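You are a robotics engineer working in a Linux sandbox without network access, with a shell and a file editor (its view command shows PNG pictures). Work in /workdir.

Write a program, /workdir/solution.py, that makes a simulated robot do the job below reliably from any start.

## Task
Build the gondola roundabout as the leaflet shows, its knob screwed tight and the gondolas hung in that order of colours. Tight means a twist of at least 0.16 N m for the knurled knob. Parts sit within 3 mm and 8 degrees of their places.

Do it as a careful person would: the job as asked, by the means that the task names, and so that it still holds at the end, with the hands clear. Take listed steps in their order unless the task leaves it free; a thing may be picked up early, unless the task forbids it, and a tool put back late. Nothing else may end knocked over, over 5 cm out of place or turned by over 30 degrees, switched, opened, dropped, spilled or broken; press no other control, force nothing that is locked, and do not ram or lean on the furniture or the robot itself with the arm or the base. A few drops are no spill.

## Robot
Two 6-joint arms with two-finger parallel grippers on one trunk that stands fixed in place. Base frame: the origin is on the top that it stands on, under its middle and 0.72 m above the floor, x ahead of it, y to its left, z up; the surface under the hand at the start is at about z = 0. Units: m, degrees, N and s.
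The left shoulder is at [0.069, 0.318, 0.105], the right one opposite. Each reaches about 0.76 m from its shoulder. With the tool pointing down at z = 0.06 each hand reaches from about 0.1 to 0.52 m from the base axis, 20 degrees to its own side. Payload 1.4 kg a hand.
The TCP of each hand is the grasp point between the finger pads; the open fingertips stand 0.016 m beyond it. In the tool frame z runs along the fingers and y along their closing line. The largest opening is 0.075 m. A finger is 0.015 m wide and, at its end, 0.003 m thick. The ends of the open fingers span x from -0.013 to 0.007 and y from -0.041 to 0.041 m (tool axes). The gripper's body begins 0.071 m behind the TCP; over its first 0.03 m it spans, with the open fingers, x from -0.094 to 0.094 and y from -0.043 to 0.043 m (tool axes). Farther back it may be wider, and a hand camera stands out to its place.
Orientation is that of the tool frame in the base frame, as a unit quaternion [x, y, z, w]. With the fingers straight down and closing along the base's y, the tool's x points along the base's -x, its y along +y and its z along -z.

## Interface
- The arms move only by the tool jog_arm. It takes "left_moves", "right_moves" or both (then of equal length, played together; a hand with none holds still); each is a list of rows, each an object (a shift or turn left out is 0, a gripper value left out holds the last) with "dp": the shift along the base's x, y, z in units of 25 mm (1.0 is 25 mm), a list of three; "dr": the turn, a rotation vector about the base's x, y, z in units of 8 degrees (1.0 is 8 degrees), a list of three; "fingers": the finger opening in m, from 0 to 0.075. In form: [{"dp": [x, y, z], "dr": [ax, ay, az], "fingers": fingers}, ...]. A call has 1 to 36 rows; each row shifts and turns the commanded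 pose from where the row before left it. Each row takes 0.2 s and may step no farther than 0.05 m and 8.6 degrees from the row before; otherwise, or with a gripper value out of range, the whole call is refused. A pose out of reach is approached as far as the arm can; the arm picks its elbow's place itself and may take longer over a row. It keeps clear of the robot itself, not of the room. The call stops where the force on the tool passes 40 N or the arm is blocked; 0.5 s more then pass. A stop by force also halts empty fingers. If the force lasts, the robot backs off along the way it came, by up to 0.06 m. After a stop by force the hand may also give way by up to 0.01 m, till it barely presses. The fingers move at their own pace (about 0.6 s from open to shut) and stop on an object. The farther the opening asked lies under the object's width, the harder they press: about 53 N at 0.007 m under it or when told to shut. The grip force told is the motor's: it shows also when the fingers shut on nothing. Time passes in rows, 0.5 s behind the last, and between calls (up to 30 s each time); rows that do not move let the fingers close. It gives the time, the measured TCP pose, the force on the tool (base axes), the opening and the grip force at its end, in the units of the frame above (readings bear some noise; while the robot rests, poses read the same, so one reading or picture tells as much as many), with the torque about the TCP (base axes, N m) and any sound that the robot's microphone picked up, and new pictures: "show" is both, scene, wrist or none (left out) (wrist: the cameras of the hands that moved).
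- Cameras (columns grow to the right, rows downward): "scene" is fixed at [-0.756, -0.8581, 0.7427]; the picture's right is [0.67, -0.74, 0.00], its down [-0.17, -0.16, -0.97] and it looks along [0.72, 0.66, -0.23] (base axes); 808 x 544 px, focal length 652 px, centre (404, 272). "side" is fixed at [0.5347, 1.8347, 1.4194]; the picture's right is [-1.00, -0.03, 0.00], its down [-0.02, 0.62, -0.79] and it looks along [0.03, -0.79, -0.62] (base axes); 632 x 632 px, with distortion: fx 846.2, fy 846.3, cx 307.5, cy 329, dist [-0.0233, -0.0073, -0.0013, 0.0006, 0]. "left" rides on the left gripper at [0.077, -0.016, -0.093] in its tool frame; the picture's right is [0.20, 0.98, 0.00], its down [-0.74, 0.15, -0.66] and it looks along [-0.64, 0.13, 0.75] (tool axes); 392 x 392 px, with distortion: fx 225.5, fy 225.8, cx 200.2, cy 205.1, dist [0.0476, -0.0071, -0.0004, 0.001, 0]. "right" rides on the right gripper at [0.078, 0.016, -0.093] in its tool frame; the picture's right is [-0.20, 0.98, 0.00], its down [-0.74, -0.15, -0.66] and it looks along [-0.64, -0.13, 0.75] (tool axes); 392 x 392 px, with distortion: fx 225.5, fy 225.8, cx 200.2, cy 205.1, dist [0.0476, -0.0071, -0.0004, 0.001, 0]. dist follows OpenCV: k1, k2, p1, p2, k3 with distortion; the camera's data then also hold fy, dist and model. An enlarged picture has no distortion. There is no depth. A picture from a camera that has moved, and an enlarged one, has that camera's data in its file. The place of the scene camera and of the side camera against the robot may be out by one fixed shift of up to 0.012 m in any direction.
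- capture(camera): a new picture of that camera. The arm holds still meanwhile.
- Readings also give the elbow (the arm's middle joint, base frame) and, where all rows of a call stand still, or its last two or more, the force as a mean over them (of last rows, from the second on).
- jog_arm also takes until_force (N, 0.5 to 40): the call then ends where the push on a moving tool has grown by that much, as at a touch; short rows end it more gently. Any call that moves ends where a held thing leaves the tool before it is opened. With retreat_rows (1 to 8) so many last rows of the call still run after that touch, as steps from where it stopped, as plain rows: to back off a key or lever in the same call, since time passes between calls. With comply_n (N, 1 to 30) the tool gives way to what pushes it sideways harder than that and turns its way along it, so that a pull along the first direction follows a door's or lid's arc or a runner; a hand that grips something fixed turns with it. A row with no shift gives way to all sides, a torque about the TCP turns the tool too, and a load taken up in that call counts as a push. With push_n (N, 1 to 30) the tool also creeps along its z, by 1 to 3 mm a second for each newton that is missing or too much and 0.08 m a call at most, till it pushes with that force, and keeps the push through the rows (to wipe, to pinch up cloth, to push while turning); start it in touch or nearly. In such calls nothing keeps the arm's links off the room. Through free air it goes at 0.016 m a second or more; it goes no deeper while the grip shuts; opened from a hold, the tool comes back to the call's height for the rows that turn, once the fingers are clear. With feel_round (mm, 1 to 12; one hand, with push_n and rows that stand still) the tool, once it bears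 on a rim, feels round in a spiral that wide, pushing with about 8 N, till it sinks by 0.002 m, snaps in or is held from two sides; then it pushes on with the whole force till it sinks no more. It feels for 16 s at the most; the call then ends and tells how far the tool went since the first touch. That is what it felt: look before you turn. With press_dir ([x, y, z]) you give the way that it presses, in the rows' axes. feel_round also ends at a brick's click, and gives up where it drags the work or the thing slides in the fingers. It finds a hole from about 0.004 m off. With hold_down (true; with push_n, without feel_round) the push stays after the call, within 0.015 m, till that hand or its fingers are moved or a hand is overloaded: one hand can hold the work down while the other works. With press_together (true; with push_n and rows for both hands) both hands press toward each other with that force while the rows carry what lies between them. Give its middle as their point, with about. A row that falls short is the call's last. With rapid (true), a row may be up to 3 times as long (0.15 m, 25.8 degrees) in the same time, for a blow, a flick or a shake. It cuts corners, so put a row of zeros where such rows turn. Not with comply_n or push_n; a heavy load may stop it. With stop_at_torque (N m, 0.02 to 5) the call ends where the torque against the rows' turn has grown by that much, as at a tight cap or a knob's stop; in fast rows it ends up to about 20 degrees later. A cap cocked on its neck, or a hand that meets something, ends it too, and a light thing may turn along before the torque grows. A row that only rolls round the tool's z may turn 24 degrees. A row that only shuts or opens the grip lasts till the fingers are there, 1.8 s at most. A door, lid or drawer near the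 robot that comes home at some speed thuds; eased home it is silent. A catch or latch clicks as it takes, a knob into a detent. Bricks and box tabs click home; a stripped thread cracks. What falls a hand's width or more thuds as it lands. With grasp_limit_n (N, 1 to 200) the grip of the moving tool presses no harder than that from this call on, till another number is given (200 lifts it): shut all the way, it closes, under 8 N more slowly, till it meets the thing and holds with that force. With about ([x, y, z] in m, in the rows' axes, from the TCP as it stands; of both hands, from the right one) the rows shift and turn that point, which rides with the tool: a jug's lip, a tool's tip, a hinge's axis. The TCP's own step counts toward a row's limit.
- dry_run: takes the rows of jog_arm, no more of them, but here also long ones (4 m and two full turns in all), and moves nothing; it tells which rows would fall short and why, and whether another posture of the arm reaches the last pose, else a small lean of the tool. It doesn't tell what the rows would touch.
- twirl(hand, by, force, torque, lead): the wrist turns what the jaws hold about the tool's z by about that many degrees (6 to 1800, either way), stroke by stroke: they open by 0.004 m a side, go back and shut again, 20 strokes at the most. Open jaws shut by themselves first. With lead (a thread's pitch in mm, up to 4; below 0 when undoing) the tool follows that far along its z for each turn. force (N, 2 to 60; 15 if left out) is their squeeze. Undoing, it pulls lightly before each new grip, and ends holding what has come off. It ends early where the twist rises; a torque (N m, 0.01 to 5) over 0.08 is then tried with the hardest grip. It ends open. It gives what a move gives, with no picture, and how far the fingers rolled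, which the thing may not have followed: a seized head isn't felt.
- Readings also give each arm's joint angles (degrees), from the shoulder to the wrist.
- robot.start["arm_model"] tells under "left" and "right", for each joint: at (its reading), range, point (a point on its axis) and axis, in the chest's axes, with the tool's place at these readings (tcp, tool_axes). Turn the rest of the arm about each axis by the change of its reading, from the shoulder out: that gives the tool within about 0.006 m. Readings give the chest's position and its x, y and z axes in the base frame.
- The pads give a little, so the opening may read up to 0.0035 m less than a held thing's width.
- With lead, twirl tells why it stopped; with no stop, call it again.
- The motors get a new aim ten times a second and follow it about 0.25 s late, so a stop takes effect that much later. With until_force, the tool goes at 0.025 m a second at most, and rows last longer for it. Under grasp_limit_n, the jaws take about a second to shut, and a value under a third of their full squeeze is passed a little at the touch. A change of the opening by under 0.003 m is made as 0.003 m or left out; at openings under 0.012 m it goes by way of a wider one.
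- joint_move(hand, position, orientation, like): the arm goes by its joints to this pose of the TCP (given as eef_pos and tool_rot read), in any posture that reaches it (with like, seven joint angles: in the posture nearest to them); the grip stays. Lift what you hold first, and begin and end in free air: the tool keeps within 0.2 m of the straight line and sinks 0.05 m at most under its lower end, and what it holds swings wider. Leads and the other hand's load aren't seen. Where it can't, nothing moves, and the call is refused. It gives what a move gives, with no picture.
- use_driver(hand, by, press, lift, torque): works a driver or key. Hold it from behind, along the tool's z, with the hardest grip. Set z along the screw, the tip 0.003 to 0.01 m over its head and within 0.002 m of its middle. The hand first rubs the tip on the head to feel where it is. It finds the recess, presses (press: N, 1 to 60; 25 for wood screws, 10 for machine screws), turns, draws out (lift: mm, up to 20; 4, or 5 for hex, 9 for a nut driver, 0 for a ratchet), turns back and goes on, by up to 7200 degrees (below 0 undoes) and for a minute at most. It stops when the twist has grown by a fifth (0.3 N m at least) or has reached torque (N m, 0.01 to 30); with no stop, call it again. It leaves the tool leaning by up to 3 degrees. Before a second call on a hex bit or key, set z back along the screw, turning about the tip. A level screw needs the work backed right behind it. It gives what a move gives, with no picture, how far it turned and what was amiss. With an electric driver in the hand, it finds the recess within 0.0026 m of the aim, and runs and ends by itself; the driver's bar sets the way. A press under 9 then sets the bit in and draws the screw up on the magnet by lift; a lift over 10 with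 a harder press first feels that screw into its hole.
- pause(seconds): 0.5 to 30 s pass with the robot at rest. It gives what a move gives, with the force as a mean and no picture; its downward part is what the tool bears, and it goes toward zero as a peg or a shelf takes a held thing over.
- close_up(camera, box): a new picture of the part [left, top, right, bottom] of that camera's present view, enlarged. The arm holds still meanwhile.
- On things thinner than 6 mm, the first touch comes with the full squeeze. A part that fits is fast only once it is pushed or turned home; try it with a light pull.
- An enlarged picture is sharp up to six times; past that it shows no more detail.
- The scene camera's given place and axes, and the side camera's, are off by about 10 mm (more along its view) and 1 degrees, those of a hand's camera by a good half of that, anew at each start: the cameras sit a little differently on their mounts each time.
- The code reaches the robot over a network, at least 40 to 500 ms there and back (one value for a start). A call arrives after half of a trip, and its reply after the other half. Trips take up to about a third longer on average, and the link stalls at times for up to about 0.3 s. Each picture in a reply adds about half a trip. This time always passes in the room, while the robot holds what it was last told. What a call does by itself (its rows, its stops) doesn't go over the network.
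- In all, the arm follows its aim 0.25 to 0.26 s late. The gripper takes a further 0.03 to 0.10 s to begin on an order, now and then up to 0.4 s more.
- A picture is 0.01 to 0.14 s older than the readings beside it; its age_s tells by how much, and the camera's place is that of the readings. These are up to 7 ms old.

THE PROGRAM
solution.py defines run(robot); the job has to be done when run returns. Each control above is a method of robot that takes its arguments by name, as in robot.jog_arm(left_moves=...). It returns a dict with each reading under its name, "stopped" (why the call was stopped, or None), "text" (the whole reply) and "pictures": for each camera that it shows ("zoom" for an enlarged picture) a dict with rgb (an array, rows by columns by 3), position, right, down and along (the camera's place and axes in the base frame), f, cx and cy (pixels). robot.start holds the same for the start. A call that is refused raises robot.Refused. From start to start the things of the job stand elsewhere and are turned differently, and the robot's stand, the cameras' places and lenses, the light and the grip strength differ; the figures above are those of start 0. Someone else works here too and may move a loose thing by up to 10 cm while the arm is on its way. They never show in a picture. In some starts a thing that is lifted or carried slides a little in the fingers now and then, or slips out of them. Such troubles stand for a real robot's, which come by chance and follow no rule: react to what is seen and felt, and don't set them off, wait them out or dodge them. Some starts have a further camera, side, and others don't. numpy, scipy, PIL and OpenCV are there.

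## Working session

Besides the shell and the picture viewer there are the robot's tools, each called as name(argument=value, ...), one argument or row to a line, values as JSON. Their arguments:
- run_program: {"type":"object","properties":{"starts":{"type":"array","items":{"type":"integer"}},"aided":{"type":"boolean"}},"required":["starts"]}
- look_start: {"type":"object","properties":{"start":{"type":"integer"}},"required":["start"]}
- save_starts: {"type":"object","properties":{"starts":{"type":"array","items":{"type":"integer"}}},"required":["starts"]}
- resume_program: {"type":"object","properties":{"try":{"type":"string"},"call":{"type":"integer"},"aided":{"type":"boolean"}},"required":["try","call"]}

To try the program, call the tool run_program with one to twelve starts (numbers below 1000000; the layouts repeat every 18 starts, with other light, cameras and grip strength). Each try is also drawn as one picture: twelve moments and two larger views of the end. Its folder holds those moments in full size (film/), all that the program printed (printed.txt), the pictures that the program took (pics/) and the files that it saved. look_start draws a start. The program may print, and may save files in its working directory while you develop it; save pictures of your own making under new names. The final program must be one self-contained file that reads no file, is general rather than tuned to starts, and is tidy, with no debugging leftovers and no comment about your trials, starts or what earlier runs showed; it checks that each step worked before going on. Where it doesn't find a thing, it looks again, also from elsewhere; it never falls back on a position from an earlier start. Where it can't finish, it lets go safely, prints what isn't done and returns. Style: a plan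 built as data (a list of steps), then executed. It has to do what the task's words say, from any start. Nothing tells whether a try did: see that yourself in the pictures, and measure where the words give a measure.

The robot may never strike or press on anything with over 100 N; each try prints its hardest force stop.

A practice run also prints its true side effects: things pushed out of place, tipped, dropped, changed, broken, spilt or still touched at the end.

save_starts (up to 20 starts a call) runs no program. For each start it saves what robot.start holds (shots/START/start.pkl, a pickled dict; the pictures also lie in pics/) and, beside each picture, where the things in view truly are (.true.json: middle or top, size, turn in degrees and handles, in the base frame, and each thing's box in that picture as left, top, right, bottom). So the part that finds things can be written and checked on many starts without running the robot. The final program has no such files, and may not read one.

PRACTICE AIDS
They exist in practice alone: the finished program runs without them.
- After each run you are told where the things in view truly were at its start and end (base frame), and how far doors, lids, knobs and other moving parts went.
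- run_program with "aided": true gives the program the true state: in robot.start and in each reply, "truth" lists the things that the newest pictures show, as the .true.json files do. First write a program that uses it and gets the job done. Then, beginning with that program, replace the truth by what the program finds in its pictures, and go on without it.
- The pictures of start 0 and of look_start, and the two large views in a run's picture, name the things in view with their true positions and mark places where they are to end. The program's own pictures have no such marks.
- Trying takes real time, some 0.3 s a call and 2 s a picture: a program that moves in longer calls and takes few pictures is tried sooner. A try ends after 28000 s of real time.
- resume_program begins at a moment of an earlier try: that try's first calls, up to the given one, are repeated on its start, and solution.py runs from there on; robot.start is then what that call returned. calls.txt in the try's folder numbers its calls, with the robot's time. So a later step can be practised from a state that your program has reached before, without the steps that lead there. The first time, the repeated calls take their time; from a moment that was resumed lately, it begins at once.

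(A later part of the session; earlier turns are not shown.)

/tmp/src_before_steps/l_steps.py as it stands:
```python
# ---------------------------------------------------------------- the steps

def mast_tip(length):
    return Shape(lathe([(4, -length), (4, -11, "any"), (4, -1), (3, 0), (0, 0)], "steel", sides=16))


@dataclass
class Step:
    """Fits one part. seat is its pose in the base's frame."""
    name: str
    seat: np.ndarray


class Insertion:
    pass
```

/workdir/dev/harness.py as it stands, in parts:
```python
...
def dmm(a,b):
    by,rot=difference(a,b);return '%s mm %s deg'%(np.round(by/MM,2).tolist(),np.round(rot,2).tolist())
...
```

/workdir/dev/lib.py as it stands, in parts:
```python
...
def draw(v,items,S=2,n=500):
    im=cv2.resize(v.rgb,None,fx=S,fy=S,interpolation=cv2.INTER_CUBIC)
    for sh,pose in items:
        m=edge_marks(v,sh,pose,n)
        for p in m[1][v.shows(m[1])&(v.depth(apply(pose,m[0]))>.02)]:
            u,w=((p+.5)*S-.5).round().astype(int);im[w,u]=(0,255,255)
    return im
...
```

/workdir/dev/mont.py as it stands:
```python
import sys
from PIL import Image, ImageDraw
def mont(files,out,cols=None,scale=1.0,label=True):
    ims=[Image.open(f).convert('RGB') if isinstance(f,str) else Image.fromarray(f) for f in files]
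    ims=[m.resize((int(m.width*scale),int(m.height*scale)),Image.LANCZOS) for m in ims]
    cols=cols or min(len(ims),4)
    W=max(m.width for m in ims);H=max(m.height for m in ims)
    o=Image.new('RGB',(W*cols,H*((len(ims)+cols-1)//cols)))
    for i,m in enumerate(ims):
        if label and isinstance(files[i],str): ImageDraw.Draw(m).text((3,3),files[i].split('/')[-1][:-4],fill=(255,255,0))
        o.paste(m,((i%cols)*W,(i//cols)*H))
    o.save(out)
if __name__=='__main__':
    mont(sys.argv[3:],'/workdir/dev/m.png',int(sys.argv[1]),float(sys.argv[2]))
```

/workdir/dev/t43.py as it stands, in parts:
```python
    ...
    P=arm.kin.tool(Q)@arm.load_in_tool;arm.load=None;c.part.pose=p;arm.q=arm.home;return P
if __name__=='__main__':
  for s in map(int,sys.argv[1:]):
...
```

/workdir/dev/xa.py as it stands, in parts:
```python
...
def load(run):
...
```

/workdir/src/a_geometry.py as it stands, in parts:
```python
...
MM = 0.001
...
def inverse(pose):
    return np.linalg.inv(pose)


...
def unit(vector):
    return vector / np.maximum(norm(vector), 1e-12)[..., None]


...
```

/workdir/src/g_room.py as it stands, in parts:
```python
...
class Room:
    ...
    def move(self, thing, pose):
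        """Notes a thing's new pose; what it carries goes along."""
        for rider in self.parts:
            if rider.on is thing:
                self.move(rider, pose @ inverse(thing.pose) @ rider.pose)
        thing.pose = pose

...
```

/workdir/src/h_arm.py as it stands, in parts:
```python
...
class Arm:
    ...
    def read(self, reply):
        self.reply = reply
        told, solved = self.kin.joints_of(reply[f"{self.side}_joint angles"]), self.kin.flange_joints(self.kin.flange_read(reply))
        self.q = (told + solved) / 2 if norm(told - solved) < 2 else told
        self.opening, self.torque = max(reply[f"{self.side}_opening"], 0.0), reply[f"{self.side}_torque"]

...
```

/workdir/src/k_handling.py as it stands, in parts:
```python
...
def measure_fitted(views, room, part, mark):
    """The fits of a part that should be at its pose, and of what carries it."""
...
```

```bash
cd /workdir/dev && cat > t48.py <<'E'
import re,glob,sys,numpy as np,collections
R=collections.defaultdict(list)
for pre in sys.argv[1:]:
  for p in sorted(glob.glob(f'/workdir/runs/{pre}*/log.txt')):
    L=open(p,errors='ignore').read().split('\n')
    for a,b in zip(L,L[1:]):
        if ' inspect ' in a and ' off ' in b:
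            name=re.search(r'inspect ([a-z ]+)',a).group(1).split()[-1];v=[float(x) for x in re.findall(r'-?\d+\.\d*',b.split('off')[1])]
            R[name].append((v,p.split('/')[-2][-2:]+':'+a.split()[0][1:]))
for k,r in R.items():
    v=np.array([x[0] for x in r]);m=np.c_[np.hypot(v[:,0],v[:,1]),v[:,2],np.hypot(v[:,3],v[:,4]),abs(v[:,5])]
    print(k,len(v),*['%s %s'%(n,np.percentile(m[:,i],[0,10,50,90,100]).round(1).tolist()) for i,n in enumerate(('xy','z','lean','spin'))])
    print('    ',*['%s %s'%(x[1],mm[:3].round(1).tolist()) for x,mm in zip(r,m) if np.hypot(mm[0],mm[1])>2.4 or mm[2]>(2.2 if k in('flag','fir') else 5)])
E
python t48.py 038 039
```

```text
flag 96 xy [0.1, 0.3, 0.8, 2.7, 7.2] z [-3.8, -0.6, 0.3, 0.6, 2.0] lean [0.0, 0.1, 0.4, 5.4, 7.4] spin [0.0, 0.1, 0.9, 2.8, 3.7]
     39:222 [2.7, -2.1, 0.1] 39:937 [2.7, -0.8, 1.9] 39:943 [1.8, -2.1, 0.3] 39:1264 [1.8, 2.0, 1.7] 41:215 [1.2, -1.7, 6.1] 41:222 [2.2, 0.3, 6.7] 41:1036 [1.9, -2.2, 1.0] 41:1042 [2.1, -1.9, 1.1] 41:1486 [0.8, -3.8, 0.9] 41:1492 [2.8, 0.7, 1.0] 43:1489 [2.3, 0.5, 4.7] 43:1497 [2.7, -0.4, 6.7] 43:1505 [3.0, 0.3, 7.0] 43:1583 [3.1, 0.3, 7.2] 43:1589 [2.7, 0.3, 6.6] 53:184 [2.2, 0.5, 3.9] 53:220 [3.2, 0.4, 7.0] 53:226 [2.9, 0.4, 7.4] 53:1040 [5.8, -0.1, 7.1] 53:1046 [7.2, -0.2, 6.7] 53:1082 [2.5, 0.2, 0.9] 53:1433 [2.9, 0.3, 0.4] 53:1441 [3.2, 1.3, 0.3]
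fir 81 xy [0.2, 0.3, 0.7, 1.5, 7.1] z [-0.9, -0.2, 0.3, 0.7, 1.1] lean [0.0, 0.2, 0.5, 1.7, 3.8] spin [0.0, 0.6, 2.1, 4.6, 7.4]
     29:1102 [7.1, -0.5, 0.3] 39:1281 [2.4, 0.6, 0.1] 45:308 [0.8, 0.2, 2.3] 50:336 [2.8, -0.9, 3.8] 53:1495 [2.6, 0.3, 1.5]
house 13 xy [0.3, 0.4, 0.6, 0.9, 1.0] z [-0.3, -0.3, -0.2, -0.0, 0.1] lean [0.0, 0.2, 0.4, 0.8, 0.8] spin [0.1, 0.3, 1.1, 2.6, 4.6]
    
roof 13 xy [0.3, 0.3, 0.6, 0.9, 1.0] z [-0.7, -0.5, -0.2, 0.2, 0.4] lean [0.1, 0.1, 0.3, 0.4, 0.5] spin [0.2, 0.2, 0.5, 1.1, 2.7]
    
sleeve 26 xy [0.0, 0.4, 0.7, 1.6, 2.2] z [-1.2, -0.4, -0.1, 0.3, 0.5] lean [0.0, 0.1, 0.3, 0.9, 1.2] spin [0.2, 0.3, 1.3, 3.5, 4.8]
     39:572 [2.2, -1.2, 1.2]
ring 13 xy [0.3, 0.3, 0.9, 1.4, 1.6] z [-0.6, -0.6, -0.2, 0.5, 0.7] lean [0.3, 0.4, 0.7, 1.2, 1.5] spin [0.1, 0.3, 0.6, 2.7, 3.2]
    
wheel 14 xy [0.1, 0.5, 1.0, 1.8, 3.3] z [-1.8, -1.0, -0.6, 0.2, 0.5] lean [0.1, 0.1, 0.2, 0.4, 0.4] spin [0.0, 0.0, 0.3, 1.0, 1.3]
     50:616 [3.3, -1.8, 0.2]
knob 29 xy [0.1, 0.2, 0.9, 2.3, 3.3] z [-2.1, -1.8, -0.5, 0.6, 0.9] lean [0.6, 1.4, 2.7, 3.9, 5.2] spin [0.3, 0.3, 1.6, 4.2, 5.0]
     39:929 [0.1, -0.8, 5.2] 36:892 [2.3, -2.1, 2.9] 36:898 [2.0, -2.1, 1.4] 44:864 [3.3, -1.8, 1.4]
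gondola 176 xy [0.2, 0.5, 1.4, 3.4, 18.0] z [-1.6, -0.9, -0.6, -0.1, 1.3] lean [0.0, 0.2, 0.6, 1.3, 3.1] spin [0.0, 0.2, 1.1, 4.0, 10.3]
     22:1264 [2.5, -0.8, 1.0] 22:1369 [5.0, 0.1, 0.4] 22:1419 [3.5, -0.2, 0.4] 22:1474 [3.2, -0.6, 1.1] 22:1480 [2.4, -0.5, 0.6] 22:1492 [3.3, -0.1, 0.3] 29:1265 [2.8, -0.5, 0.2] 29:1272 [3.1, 0.1, 1.1] 29:1460 [2.4, -0.6, 2.4] 39:1156 [2.4, -0.5, 0.7] 39:1252 [5.0, -1.3, 2.4] 39:1258 [2.7, -0.0, 0.5] 36:1114 [3.8, -0.1, 0.4] 36:1176 [2.4, -0.5, 0.5] 36:1247 [3.4, -0.2, 0.4] 36:1254 [2.8, -0.7, 0.7] 36:1436 [2.9, -0.3, 0.9] 36:1449 [14.2, -1.6, 3.1] 36:1508 [2.7, -1.3, 1.8] 38:1158 [5.7, -0.4, 2.6] 41:1320 [7.3, -1.3, 0.7] 41:1327 [5.6, -1.0, 0.9] 41:1602 [2.4, -0.9, 1.9] 41:1615 [3.4, -0.6, 1.6] 42:1438 [4.1, -0.4, 0.8] 43:1139 [8.6, -1.2, 0.6] 43:1146 [2.3, -0.8, 0.3] 44:1118 [2.9, -1.3, 1.0] 45:1183 [3.1, -0.5, 1.9] 45:1190 [3.1, -0.4, 0.6] 45:1514 [2.5, -0.1, 0.5] 45:1521 [2.7, -0.6, 0.9] 50:1261 [2.8, 0.1, 1.5] 50:1269 [5.0, -1.6, 0.9] 50:1283 [5.8, 0.7, 1.2] 53:1185 [2.9, -0.5, 0.4] 53:1379 [3.4, -0.2, 0.2] 53:1515 [7.7, 0.0, 1.0] 53:1521 [18.0, 1.3, 2.3] 53:1578 [2.6, -0.0, 0.4] 53:1584 [3.7, 0.1, 1.3] 53:1590 [7.4, 1.3, 1.6]
```

```bash
cd /workdir/dev && cat > t49.py <<'E'
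# t49.py run:call ... draw inspect pickles
from lib import *
def case(p):
    views,mark,pose=load(p);n=int(p.split('/')[-1][1:5]);folder=os.path.dirname(p);name=p.split('/')[-1][:-4].split('_',2)[2].replace('_',' ')
    k=[f for f in sorted(glob.glob(folder+'/k*_step.pkl')) if int(f.split('/')[-1][1:5])<n][-1];room=load(k).room
    part=room.things[name];carrier=room.things[mark.owner.name];room.move(carrier,mark.owner.pose);mark.owner=carrier;part.pose=pose;part.on=carrier
    return views,room,part,mark
if __name__=='__main__':
  ims=[]
  for a in sys.argv[1:]:
    s,n=a.split(':');p=glob.glob(f'/workdir/runs/0[34]*_start{s}/k{int(n):04d}_inspect*')[-1];views,room,part,mark=case(p);P=[v.pose for v in views]
    f,b=measure_fitted(views,room,part,mark);rays=[unit(part.middle-v.pose[:3,3]) for v in views]
    print(a,'cos %.2f'%(rays[0]@rays[1]),[((v.pose-q)[:3,3]/MM).round(1) for v,q in zip(views,P)],'part %.2f %.2f'%(f.score,f.weakest),[len(e.points) for e in f.found],'mark %.2f %.2f'%(b.edges,b.weakest),[len(e.points) for e in b.found],dmm(b.pose@inverse(mark.pose)@part.pose,f.pose))
    for v in views: ims.append(draw(v,[(part.kind.shape,f.pose),(mark.shape,b.pose)],1,1500))
  S=int(os.environ.get('S',330));ims=[cv2.resize(i,(S,S),interpolation=cv2.INTER_AREA) for i in ims];W=int(os.environ.get('W',4))
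  while len(ims)%W and len(ims)>W: ims.append(ims[0]*0)
  cv2.imwrite('m.png',np.vstack([np.hstack(ims[i:i+W]) for i in range(0,len(ims),W)])[...,::-1])
E
python t49.py 41:1486 41:1492 53:1046 29:1102 36:1449 53:1521 41:1320 53:1590
```

```text
41:1486 cos -0.05 [array([ 2.9, -0.3,  1.1]), array([ 0.4,  2.6, -4. ])] part 0.56 0.55 [246, 255] mark 0.74 0.55 [368, 384] [0.5, 0.28, -3.76] mm [-0.82, -0.28, 0.06] deg
41:1492 cos -0.50 [array([0.9, 0.8, 0.2]), array([-0. ,  0. ,  1.2])] part 0.47 0.39 [256, 266] mark 0.62 0.41 [346, 366] [2.13, -2.53, 0.67] mm [-0.81, -0.56, 1.55] deg
53:1046 cos -0.24 [array([-1.6, -0. , -0.8]), array([-0.8, -1.5,  0.2])] part 0.67 0.76 [252, 276] mark 0.53 0.32 [395, 412] [-3.61, 2.23, 0.0] mm [-6.51, -1.36, -3.72] deg
29:1102 cos -0.35 [array([2.6, 0.4, 0.5]), array([ 0.5, -1.7, -0.1])] part 0.47 0.48 [307, 204] mark 0.54 0.47 [290, 182] [6.97, -0.51, -0.55] mm [0.14, 0.23, 0.0] deg
36:1449 cos 0.02 [array([-0.4,  0.5, -1.6]), array([-5.2,  2.5,  1.2])] part 0.44 0.66 [136, 96] mark 0.39 0.34 [455, 79] [-12.15, 1.65, -1.58] mm [-2.27, -2.32, 9.44] deg
53:1521 cos 0.70 [array([ 0.6, -0. ,  1.2]), array([-1.6, -0.7,  0.9])] part 0.77 0.75 [319, 230] mark 0.31 0.31 [372, 223] [4.05, -16.14, 1.31] mm [1.73, 1.59, 11.32] deg
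41:1320 cos -0.19 [array([-0.5,  0.4, -0.7]), array([ 0.3,  0.4, -1.3])] part 0.61 0.66 [210, 302] mark 0.49 0.46 [196, 196] [5.42, -5.86, -1.2] mm [-0.23, -0.9, -5.44] deg
53:1590 cos 0.03 [array([ 2.8, -0.6, -2.7]), array([ 0. , -1.7, -1.8])] part 0.73 0.75 [241, 244] mark 0.40 0.34 [203, 163] [4.47, -6.56, 1.27] mm [-0.22, -1.49, -5.93] deg
```

View /workdir/dev/m.png

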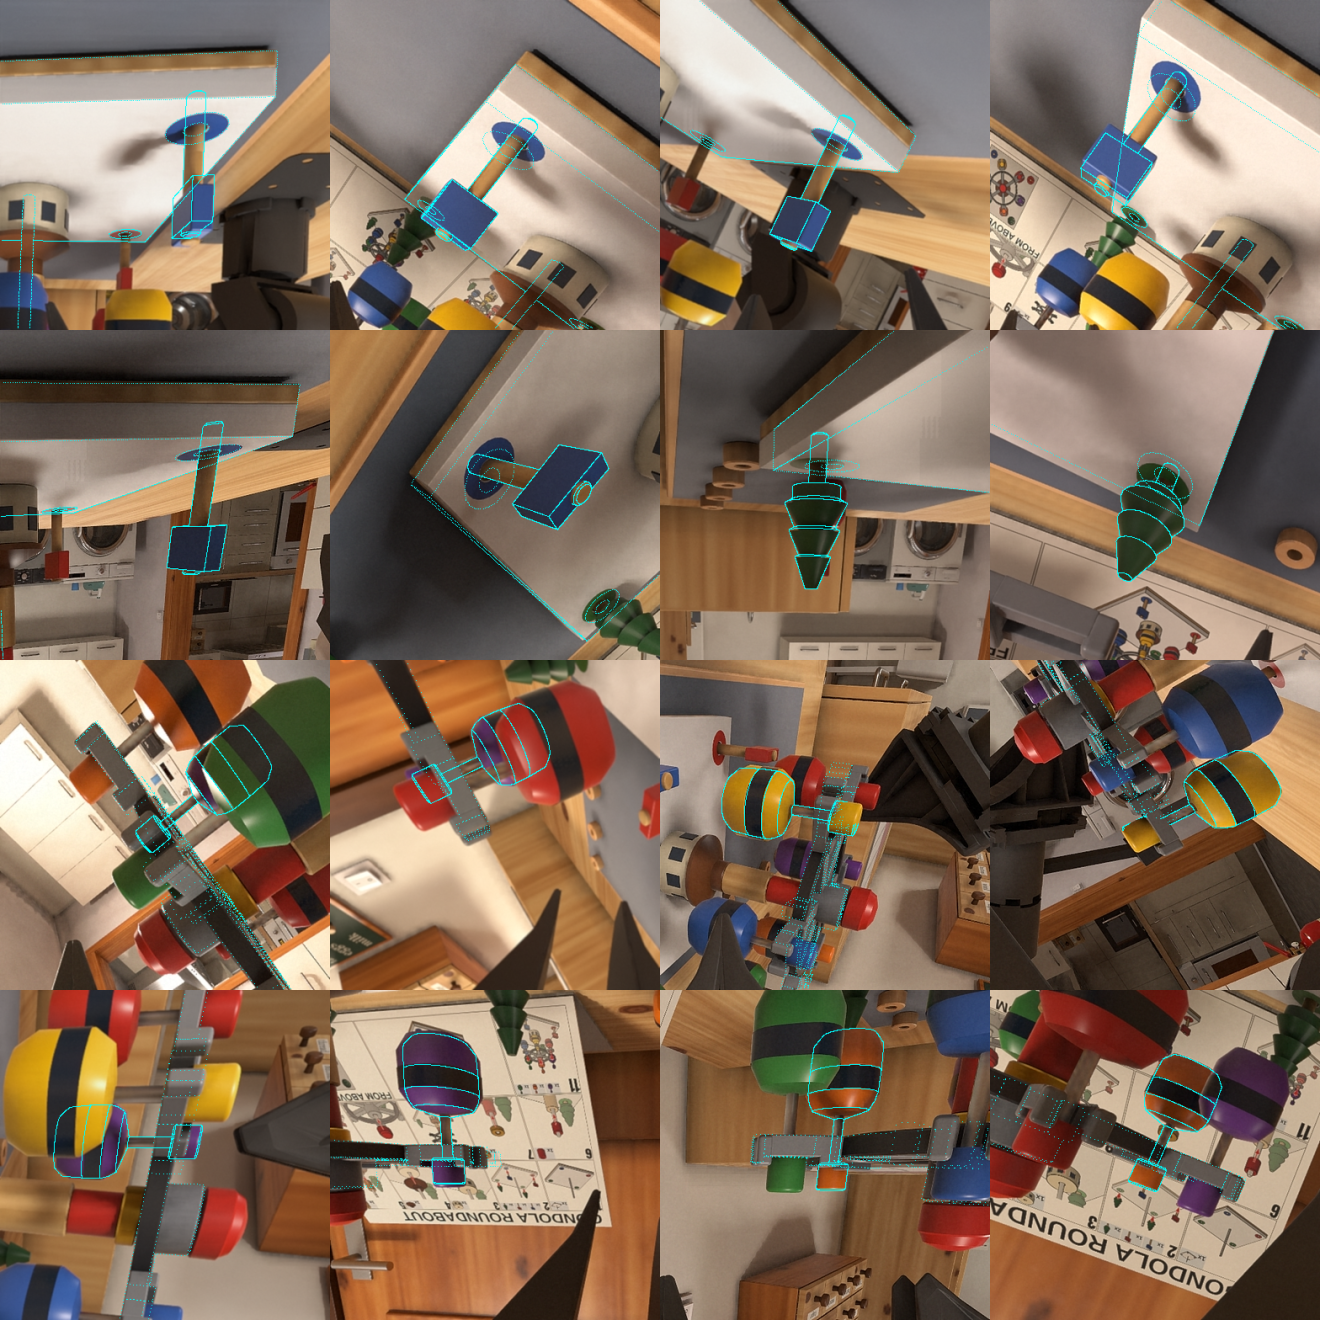

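```bash
cd /workdir; ls; wc -l src/*.py; ls dev | head -100
```

```text
bak
dev
pics
runs
shots
solution.py
src
start0
   249 src/a_geometry.py
   151 src/b_views.py
   103 src/c_shapes.py
   221 src/d_parts.py
   245 src/e_fitting.py
   261 src/f_finding.py
   120 src/g_room.py
   323 src/h_arm.py
   180 src/i_survey.py
   198 src/j_grasps.py
   262 src/k_handling.py
   365 src/l_steps.py
  2678 total
ba.pkl
ba0.py
ba1.py
ba2.pkl
ba2.py
base0.py
build.py
cal0.pkl
cal5.pkl
cands.pkl
cl.py
d0.txt
d1.txt
dimfit.py
dims.py
drops
e1.py
e2.py
e3.py
e4.py
e5.py
ev.py
found0.pkl
found1.pkl
found10.pkl
found11.pkl
found12.pkl
found13.pkl
found14.pkl
found15.pkl
found16.pkl
found17.pkl
found2.pkl
found3.pkl
found4.pkl
found5.pkl
found6.pkl
found7.pkl
found8.pkl
found9.pkl
guard.pkl
harness.py
keys.py
kin.py
kin0.py
lay.py
lg.sh
lib.py
m.png
m0.png
m2.png
m9.png
mont.py
o1.txt
o2.txt
resume.txt
sift_cal.py
sub.py
sv.py
t1.py
t10.py
t11.py
t12.py
t13.py
t14.py
t15.py
t16.py
t17.py
t18.py
t19.py
t2.py
t20.py
t21.py
t22.py
t23.py
t24.py
t25.py
t26.py
t27.py
t28.py
t29.py
t3.py
t30.py
t31.py
t32.py
t33.py
t34.py
t35.py
t36.py
t37.py
t38.py
t39.py
t4.py
t40.py
t41.py
t42.py
t43.py
t44.py
t45.py
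t46.py
```

```bash
cd /workdir; cat src/l_steps.py
```

```text
# ---------------------------------------------------------------- the kinds of step (their lengths in mm)

def free_stretch(arm, tools, part):
    """The postures for these tool poses, as far as the arm can follow them and still open its fingers."""
    q = arm.kin.joints(tools)
    able = (arm.kin.slack(q) > 1.5) & (np.abs(q[:, 4]) < 78)
    free = arm.clearance(np.nan_to_num(q), hand_balls(arm.kin, arm.opening + 2 * GAPES[-1]), [part]) > MM
    return q[np.cumprod(able & free, dtype=bool)]


@dataclass
class Step:
    """Fits a part, unless it is fitted already, and makes sure that it sits well."""
    name: str

    attempts, essential = 7, True

    def do(self, room, arms):
        part = room.things[self.name]
        loose = part.pose is not None and not part.on    # one that was not found may have slipped into its place
        for _ in range(3):
            last = self.fit(room, arms, part) if loose else arms[0]
            if self.sits_well(room, [last.other, last], part):
                return
            loose = part.kind.play > 0
        raise Trouble(f"the {part.name} does not sit well")

    def sits_well(self, room, arms, part):
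        """Before it says no, it looks once more from elsewhere."""
        (carrier, seat), middle = self.place(room), shift(part.kind.shape.middle)
        for _ in range(2):
            part.on, part.pose = carrier, carrier.pose @ seat
            seen = inspect(arms, part)
            by, rotvec = difference(carrier.pose @ seat @ middle, part.pose @ middle)
            debug("  off", by / MM, rotvec)  # dev
            if seen and norm(by) < 2.8 * MM and norm(rotvec[:2 if part.kind.wobbles else 3]) < 6.5:
                return True
            for arm in arms:
                arm.shunned.append(arm.q)
        if not seen:
            part.pose = part.on = None
            raise Trouble(f"the {part.name} is not in its place")
        return False

    def fit(self, room, arms, part):
        """Returns the arm that did it."""
        mark, goal = self.target(room)
        arm, goal = fetch(arms, part, goal)
        for tries_left in (3, 2, 1, 0):
            try:
                arm.way_in = [arm.tool]
                self.put_in(arm, Watch(arm, goal, mark))
                return arm
            except Trouble as trouble:
                debug("RETRY", trouble)  # dev
                if not (arm.load and tries_left):
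                    raise
                print(f"{self}: {trouble}")
                arm.back_out()
                arm.other.shunned.append(arm.other.q)
                for kin in room.kins:
                    kin.unshift()


@dataclass
class Recheck:
    """Makes sure that a part which later steps may have shaken still sits well, and fits it anew if not."""
    step: Step

    attempts, essential = 3, False

    def do(self, room, arms):
        self.step.do(room, arms)


class Insertion(Step):
    """A part that goes straight down into its place."""

    def target(self, room):
        mark, seat = self.landmark(room), room.base.pose @ self.place(room)[1]
        depth = mark.pose[2, 3] - seat[2, 3]
        above = UP * (min(depth, 36 * MM) + 18 * MM)
        return mark, Station(raised(seat, max(depth - 36 * MM, 0)), above, above)

    def put_in(self, arm, watch):
        seat = arm.room.base.pose @ self.place(arm.room)[1]
        watch.line_up(UP * 4.5 * MM, np.array([0.8, 0.8, 3.5]) * MM)
        heights = np.linspace(self.enter(arm, watch), seat[2, 3] - watch.mark.pose[2, 3] - MM, 60)
        way = free_stretch(arm, watch.tool_for(np.outer(heights, UP)), arm.load)
        if len(way):
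            arm.line(arm.kin.tool(way[-1]), 0.03, partly=True)
        debug("low", dmm(seat, arm.tool @ arm.load_in_tool), *F(arm))  # dev
        self.secure(arm, seat)
        let_go(arm, seat, watch.tool_for(UP * 18 * MM), arm.room.base)

    def enter(self, arm, watch):
        """Lowers the part a little, and makes sure that it has gone in. Returns the height of its foot."""
        foot = apply(inverse(watch.mark.pose) @ arm.tool, arm.load_in_tool[:3, 3])
        for beyond in (6 * MM, 9 * MM):
            arm.line(raised(arm.tool, -foot[2] - beyond), 0.015)
            foot = watch.measure()
            debug("entered", foot / MM, *F(arm))  # dev
            if foot[2] < -2.2 * MM and norm(foot[:2]) < 4 * MM:
                return foot[2]
        raise Trouble(f"the {self.name} does not go in")

    def secure(self, arm, seat):
        """What is left to do before the part is let go."""


@dataclass
class Plug(Insertion):
    socket: str

    def place(self, room):
        x, y, _ = SOCKETS[self.socket]
        return room.base, shift(np.array([x * SOCKET_OFFSET, y * SOCKET_OFFSET, PLATE_TOP - SOCKET_DEPTH]) * MM)

    def landmark(self, room):
        shape = Shape(lathe([(12.95, 0.2), (5.3, 0.2, "white"), (4.35, -0.8)], SOCKETS[self.socket][2]))
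        return Landmark(shape, raised(room.base.pose @ self.place(room)[1], SOCKET_DEPTH * MM), room.base)


@dataclass
class SlideOnMast(Insertion):
    height: float
    yaw: float = 0

    def place(self, room):
        return room.base, upright(UP * self.height * MM, self.yaw)

    def landmark(self, room):
        bare = np.clip(MAST_TOP - self.height, 12, 30)
        shape = Shape(lathe([(4, -bare), (4, -11, "any"), (4, -1), (3, 0), (0, 0)], "steel", sides=16))
        return Landmark(shape, raised(room.base.pose, MAST_TOP * MM), room.base)


def spin_of(arm, tool_in_part):
    return bearing((arm.tool @ inverse(tool_in_part))[:3, 0])


def screw(arm, knob, centre, tool_in_knob, degrees, **options):
    """Turns the tool clockwise round the knob, by as many of these degrees as it can. Tells whether nothing stopped it."""
    spins = spin_of(arm, tool_in_knob) - degrees * eased(int(abs(degrees) / 6) + 2)
    way = free_stretch(arm, upright(centre, spins) @ tool_in_knob, knob)
    return len(way) == 0 or arm.glide(way, **options)


@dataclass
class StartOnThread(SlideOnMast):

    def enter(self, arm, watch):
        """In a light grip the thread can draw the knob straight without shaking the base."""
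        arm.set_fingers(0.0, grasp_limit_n=LIGHT_GRIP)
        return super().enter(arm, watch)

    def secure(self, arm, seat):
        screw(arm, arm.load, seat[:3, 3] - UP * 3 * MM, inverse(arm.load_in_tool), 50, stop_at_torque=0.25)


@dataclass
class Tighten(Step):
    height: float
    twist: float

    def place(self, room):
        return room.base, shift(UP * self.height * MM)

    def do(self, room, arms):
        knob = room.things[self.name]
        height = self.height * MM if knob.pose is None else knob.pose[2, 3] - room.base.pose[2, 3]
        knob.on, knob.pose = room.base, raised(room.base.pose, height)
        chooser = Chooser(room, arms, knob)
        costs = chooser.final_costs(Station(knob.pose, UP * 0.025, UP * 0.025)) + 0.3 * np.abs(TILTS - 42)[:, None]
        number, *grasp = np.unravel_index(costs.argmin(), costs.shape)
        arm, tool_in_knob = arms[number], raised(chooser.tools[tuple(grasp)], 1.5 * MM)
        arm.set_fingers(2 * (knob.kind.radius * MM + GAPES[0]))
        arm.go(arm.kin.joints(raised(knob.pose @ tool_in_knob, 0.025)))
        arm.way_in = [arm.tool]
        self.wind(arm, knob, tool_in_knob)
        arm.back_out()
        if not self.sits_well(room, [arm.other, arm], knob):
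            raise Trouble(f"the {knob.name} is not down on the wheel")

    def wind(self, arm, knob, tool_in_knob):
        """Screws the knob down stroke by stroke. The grip is such that the pads slip before the thread suffers."""
        gape, grip, idle = arm.opening, 32, [0.06]
        middle, centre = spin_of(arm, tool_in_knob), sight(arm, knob)[:3, 3]
        arm.line(upright(centre, middle) @ tool_in_knob, 0.04)
        for _ in range(45):
            screw(arm, knob, centre, tool_in_knob, wrap(spin_of(arm, tool_in_knob) - middle) - 52)
            arm.regain_aim()
            centre = sight(arm, knob)[:3, 3]
            knob.pose = raised(knob.pose, centre[2] - knob.pose[2, 3])
            arm.settle(upright(centre, spin_of(arm, tool_in_knob)) @ tool_in_knob, gauge=np.eye(3) / (2 * MM))
            arm.set_fingers(0.0, grasp_limit_n=grip)
            try:
                turn_by = partial(screw, arm, knob, centre, tool_in_knob)
                if not self.runs_freely(arm, turn_by, idle):
                    if self.holds(arm, turn_by, idle):
                        return
                    grip = min(grip + 4, 44)
            finally:
                arm.set_fingers(gape)
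        raise Trouble(f"the {knob.name} does not get tight")

    @staticmethod
    def runs_freely(arm, turn_by, idle):
        """One stroke, in pieces so that the pads never slip far. idle gathers the torques read while nothing resists."""
        turn_by(5)    # takes up the joints' friction, which would read as twist
        for degrees in (20, 25, 25, 25):
            free = turn_by(degrees, stop_at_torque=0.22)
            debug("stroke", free, (arm.room.things["knob"].pose[2, 3] - arm.room.base.pose[2, 3]) / MM, *F(arm))  # dev
            if not free or arm.torque[2] > np.median(idle) + 0.12:
                return False
            idle.append(arm.torque[2])
        return True

    def holds(self, arm, turn_by, idle):
        """Tells whether the knob stands well over the twist that is asked."""
        for _ in range(5):
            turn_by(3.5, rest=3)
            debug("wring", *F(arm), np.median(idle), arm.reply[arm.side + "_gripper_force"])  # dev
            if arm.torque[2] - np.median(idle) > 1.6 * self.twist:
                return True
        return False


@dataclass
class Hang(Step):
    fork: int   # counted clockwise

    SEAT = np.array([76.3, 0, -52]) * MM
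    ROD, HEAD, LIFT, OUT = UP * 49 * MM, UP * 60 * MM, UP * 8 * MM, np.array([MM, 0, 0])

    def place(self, room):
        return room.things["wheel"], turn(2, -60 * self.fork) @ shift(self.SEAT)

    def target(self, room):
        wheel = room.things["wheel"]
        fork = wheel.pose @ turn(2, -60 * self.fork)
        return (Landmark(wheel.kind.shape, fork, wheel, (0.075, 0, -0.005), 0.068),
                Station(fork @ shift(self.SEAT), fork[:3, :3] @ (36 * self.OUT + self.LIFT), UP * 0.025, give=6 * MM))

    def put_in(self, arm, watch):
        over_seat = self.SEAT + self.LIFT + 0.4 * self.OUT
        watch.line_up(over_seat + 22 * self.OUT, np.array([2.2, 0.8, 2]) * MM, self.ROD)
        arm.way_in.append(arm.tool)
        miss = self.enter(arm, watch, over_seat)
        arm.line(moved(arm.tool, watch.mark.pose[:3, :3] @ (miss * (-1, -0.5, -1))), 0.015)
        watch.line_up(over_seat - UP * MM, np.array([1.1, 1.5, 2.5]) * MM, self.HEAD, guided=True)
        arm.way_in.append(arm.tool)
        arm.line(moved(arm.tool, UP * MM - self.LIFT), 0.015)
        watch.line_up(self.SEAT, np.array([2.4, 1.5, 2.4]) * MM, self.HEAD, guided=True)
        let_go(arm, watch.mark.pose @ shift(self.SEAT), raised(arm.tool, 0.025), watch.mark.owner)

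    def enter(self, arm, watch, over_seat):
        """Moves the rod in between the prongs, and makes sure of it. Returns how far it still is from over its seat."""
        miss = 22 * self.OUT
        for _ in range(2):
            arm.line(moved(arm.tool, watch.mark.pose[:3, 0] * (11 * MM - miss[0])), 0.015)
            miss = watch.measure(self.ROD) - self.ROD - over_seat
            debug("entered", miss / MM, *F(arm))  # dev
            if miss[0] < 15 * MM and abs(miss[1]) < 3 * MM:
                return miss
        raise Trouble(f"the {self.name} does not go into its fork")


# ---------------------------------------------------------------- the job

PEGS = [
    Plug("blue flag", socket="near right"),
    Plug("red flag", socket="near left"),
    Plug("fir 1", socket="far right"),
    Plug("fir 2", socket="far left"),
]
STACK = [
    SlideOnMast("house", height=21),
    SlideOnMast("roof", height=51),
    SlideOnMast("long sleeve", height=73),
    SlideOnMast("short sleeve", height=109),
    SlideOnMast("ring", height=133),
    SlideOnMast("wheel", height=142, yaw=-90),
    StartOnThread("knob", height=174.5),
    Tighten("knob", height=167.5, twist=0.16),
]
GONDOLAS = [
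    Hang("blue gondola", fork=0),
    Hang("yellow gondola", fork=1),
    Hang("red gondola", fork=2),
    Hang("purple gondola", fork=3),
    Hang("orange gondola", fork=4),
    Hang("green gondola", fork=5),
]
PLAN = [*PEGS, *STACK, *map(Recheck, PEGS), *GONDOLAS, *map(Recheck, PEGS + GONDOLAS[:-1])]


class Builder:

    def __init__(self, robot):
        self.room = Room(dict.fromkeys(step.name for step in PLAN if step.essential))
        self.arms = [Arm(robot, self.room, side) for side in ("left", "right")]
        self.arms[0].other, self.arms[1].other = self.arms[::-1]
        self.surveyor = Surveyor(self.room, self.arms)

    def clear_hands(self):
        """Withdraws both hands, sets down what they hold, and sends them home."""
        for arm in self.arms:
            with suppress(Trouble):
                arm.back_out()
            arm.way_in = []
            arm.kin.unshift()
        for arm in self.arms:
            if arm.load:
                put_away(arm)
        for arm in self.arms:
            arm.go(arm.home)
            arm.set_fingers(0.0)

    def carry_out(self, step):
        """Tells whether the step could be done. After a failure it clears the hands and takes stock."""
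        for arm in self.arms:
            arm.shunned = []
            arm.kin.unshift()
        for attempt in range(step.attempts):
            try:
                debug("=====", step, attempt)  # dev
                keep("step", self)  # dev
                if attempt:
                    self.clear_hands()
                    self.surveyor.take_stock()
                step.do(self.room, self.arms)
                return True
            except Trouble as trouble:
                debug("TROUBLE", trouble)  # dev
                print(f"{step}: {trouble}")
                for arm in self.arms:
                    arm.shunned.append(arm.q)
        return False

    def build(self, plan):
        """Yields the steps of the plan as they are done."""
        self.surveyor.survey()
        for step in plan:
            if self.carry_out(step):
                yield step
            elif step.essential:
                raise Trouble(f"{step} failed {step.attempts} times")


def run(robot):
    robot = _begin(robot)  # dev
    builder, to_do = Builder(robot), list(PLAN)
    try:
        for step in builder.build(PLAN):
            to_do.remove(step)
    except (Trouble, robot.Refused) as trouble:
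        print(f"Giving up: {trouble}")
    for _ in range(2):
        with suppress(Trouble, robot.Refused):
            builder.clear_hands()
            break
    left = [step for step in to_do if step.essential] or to_do
    print("\n".join(f"Not done: {step}" for step in left) or "The roundabout is built.")
    keep("end", builder)  # dev
```

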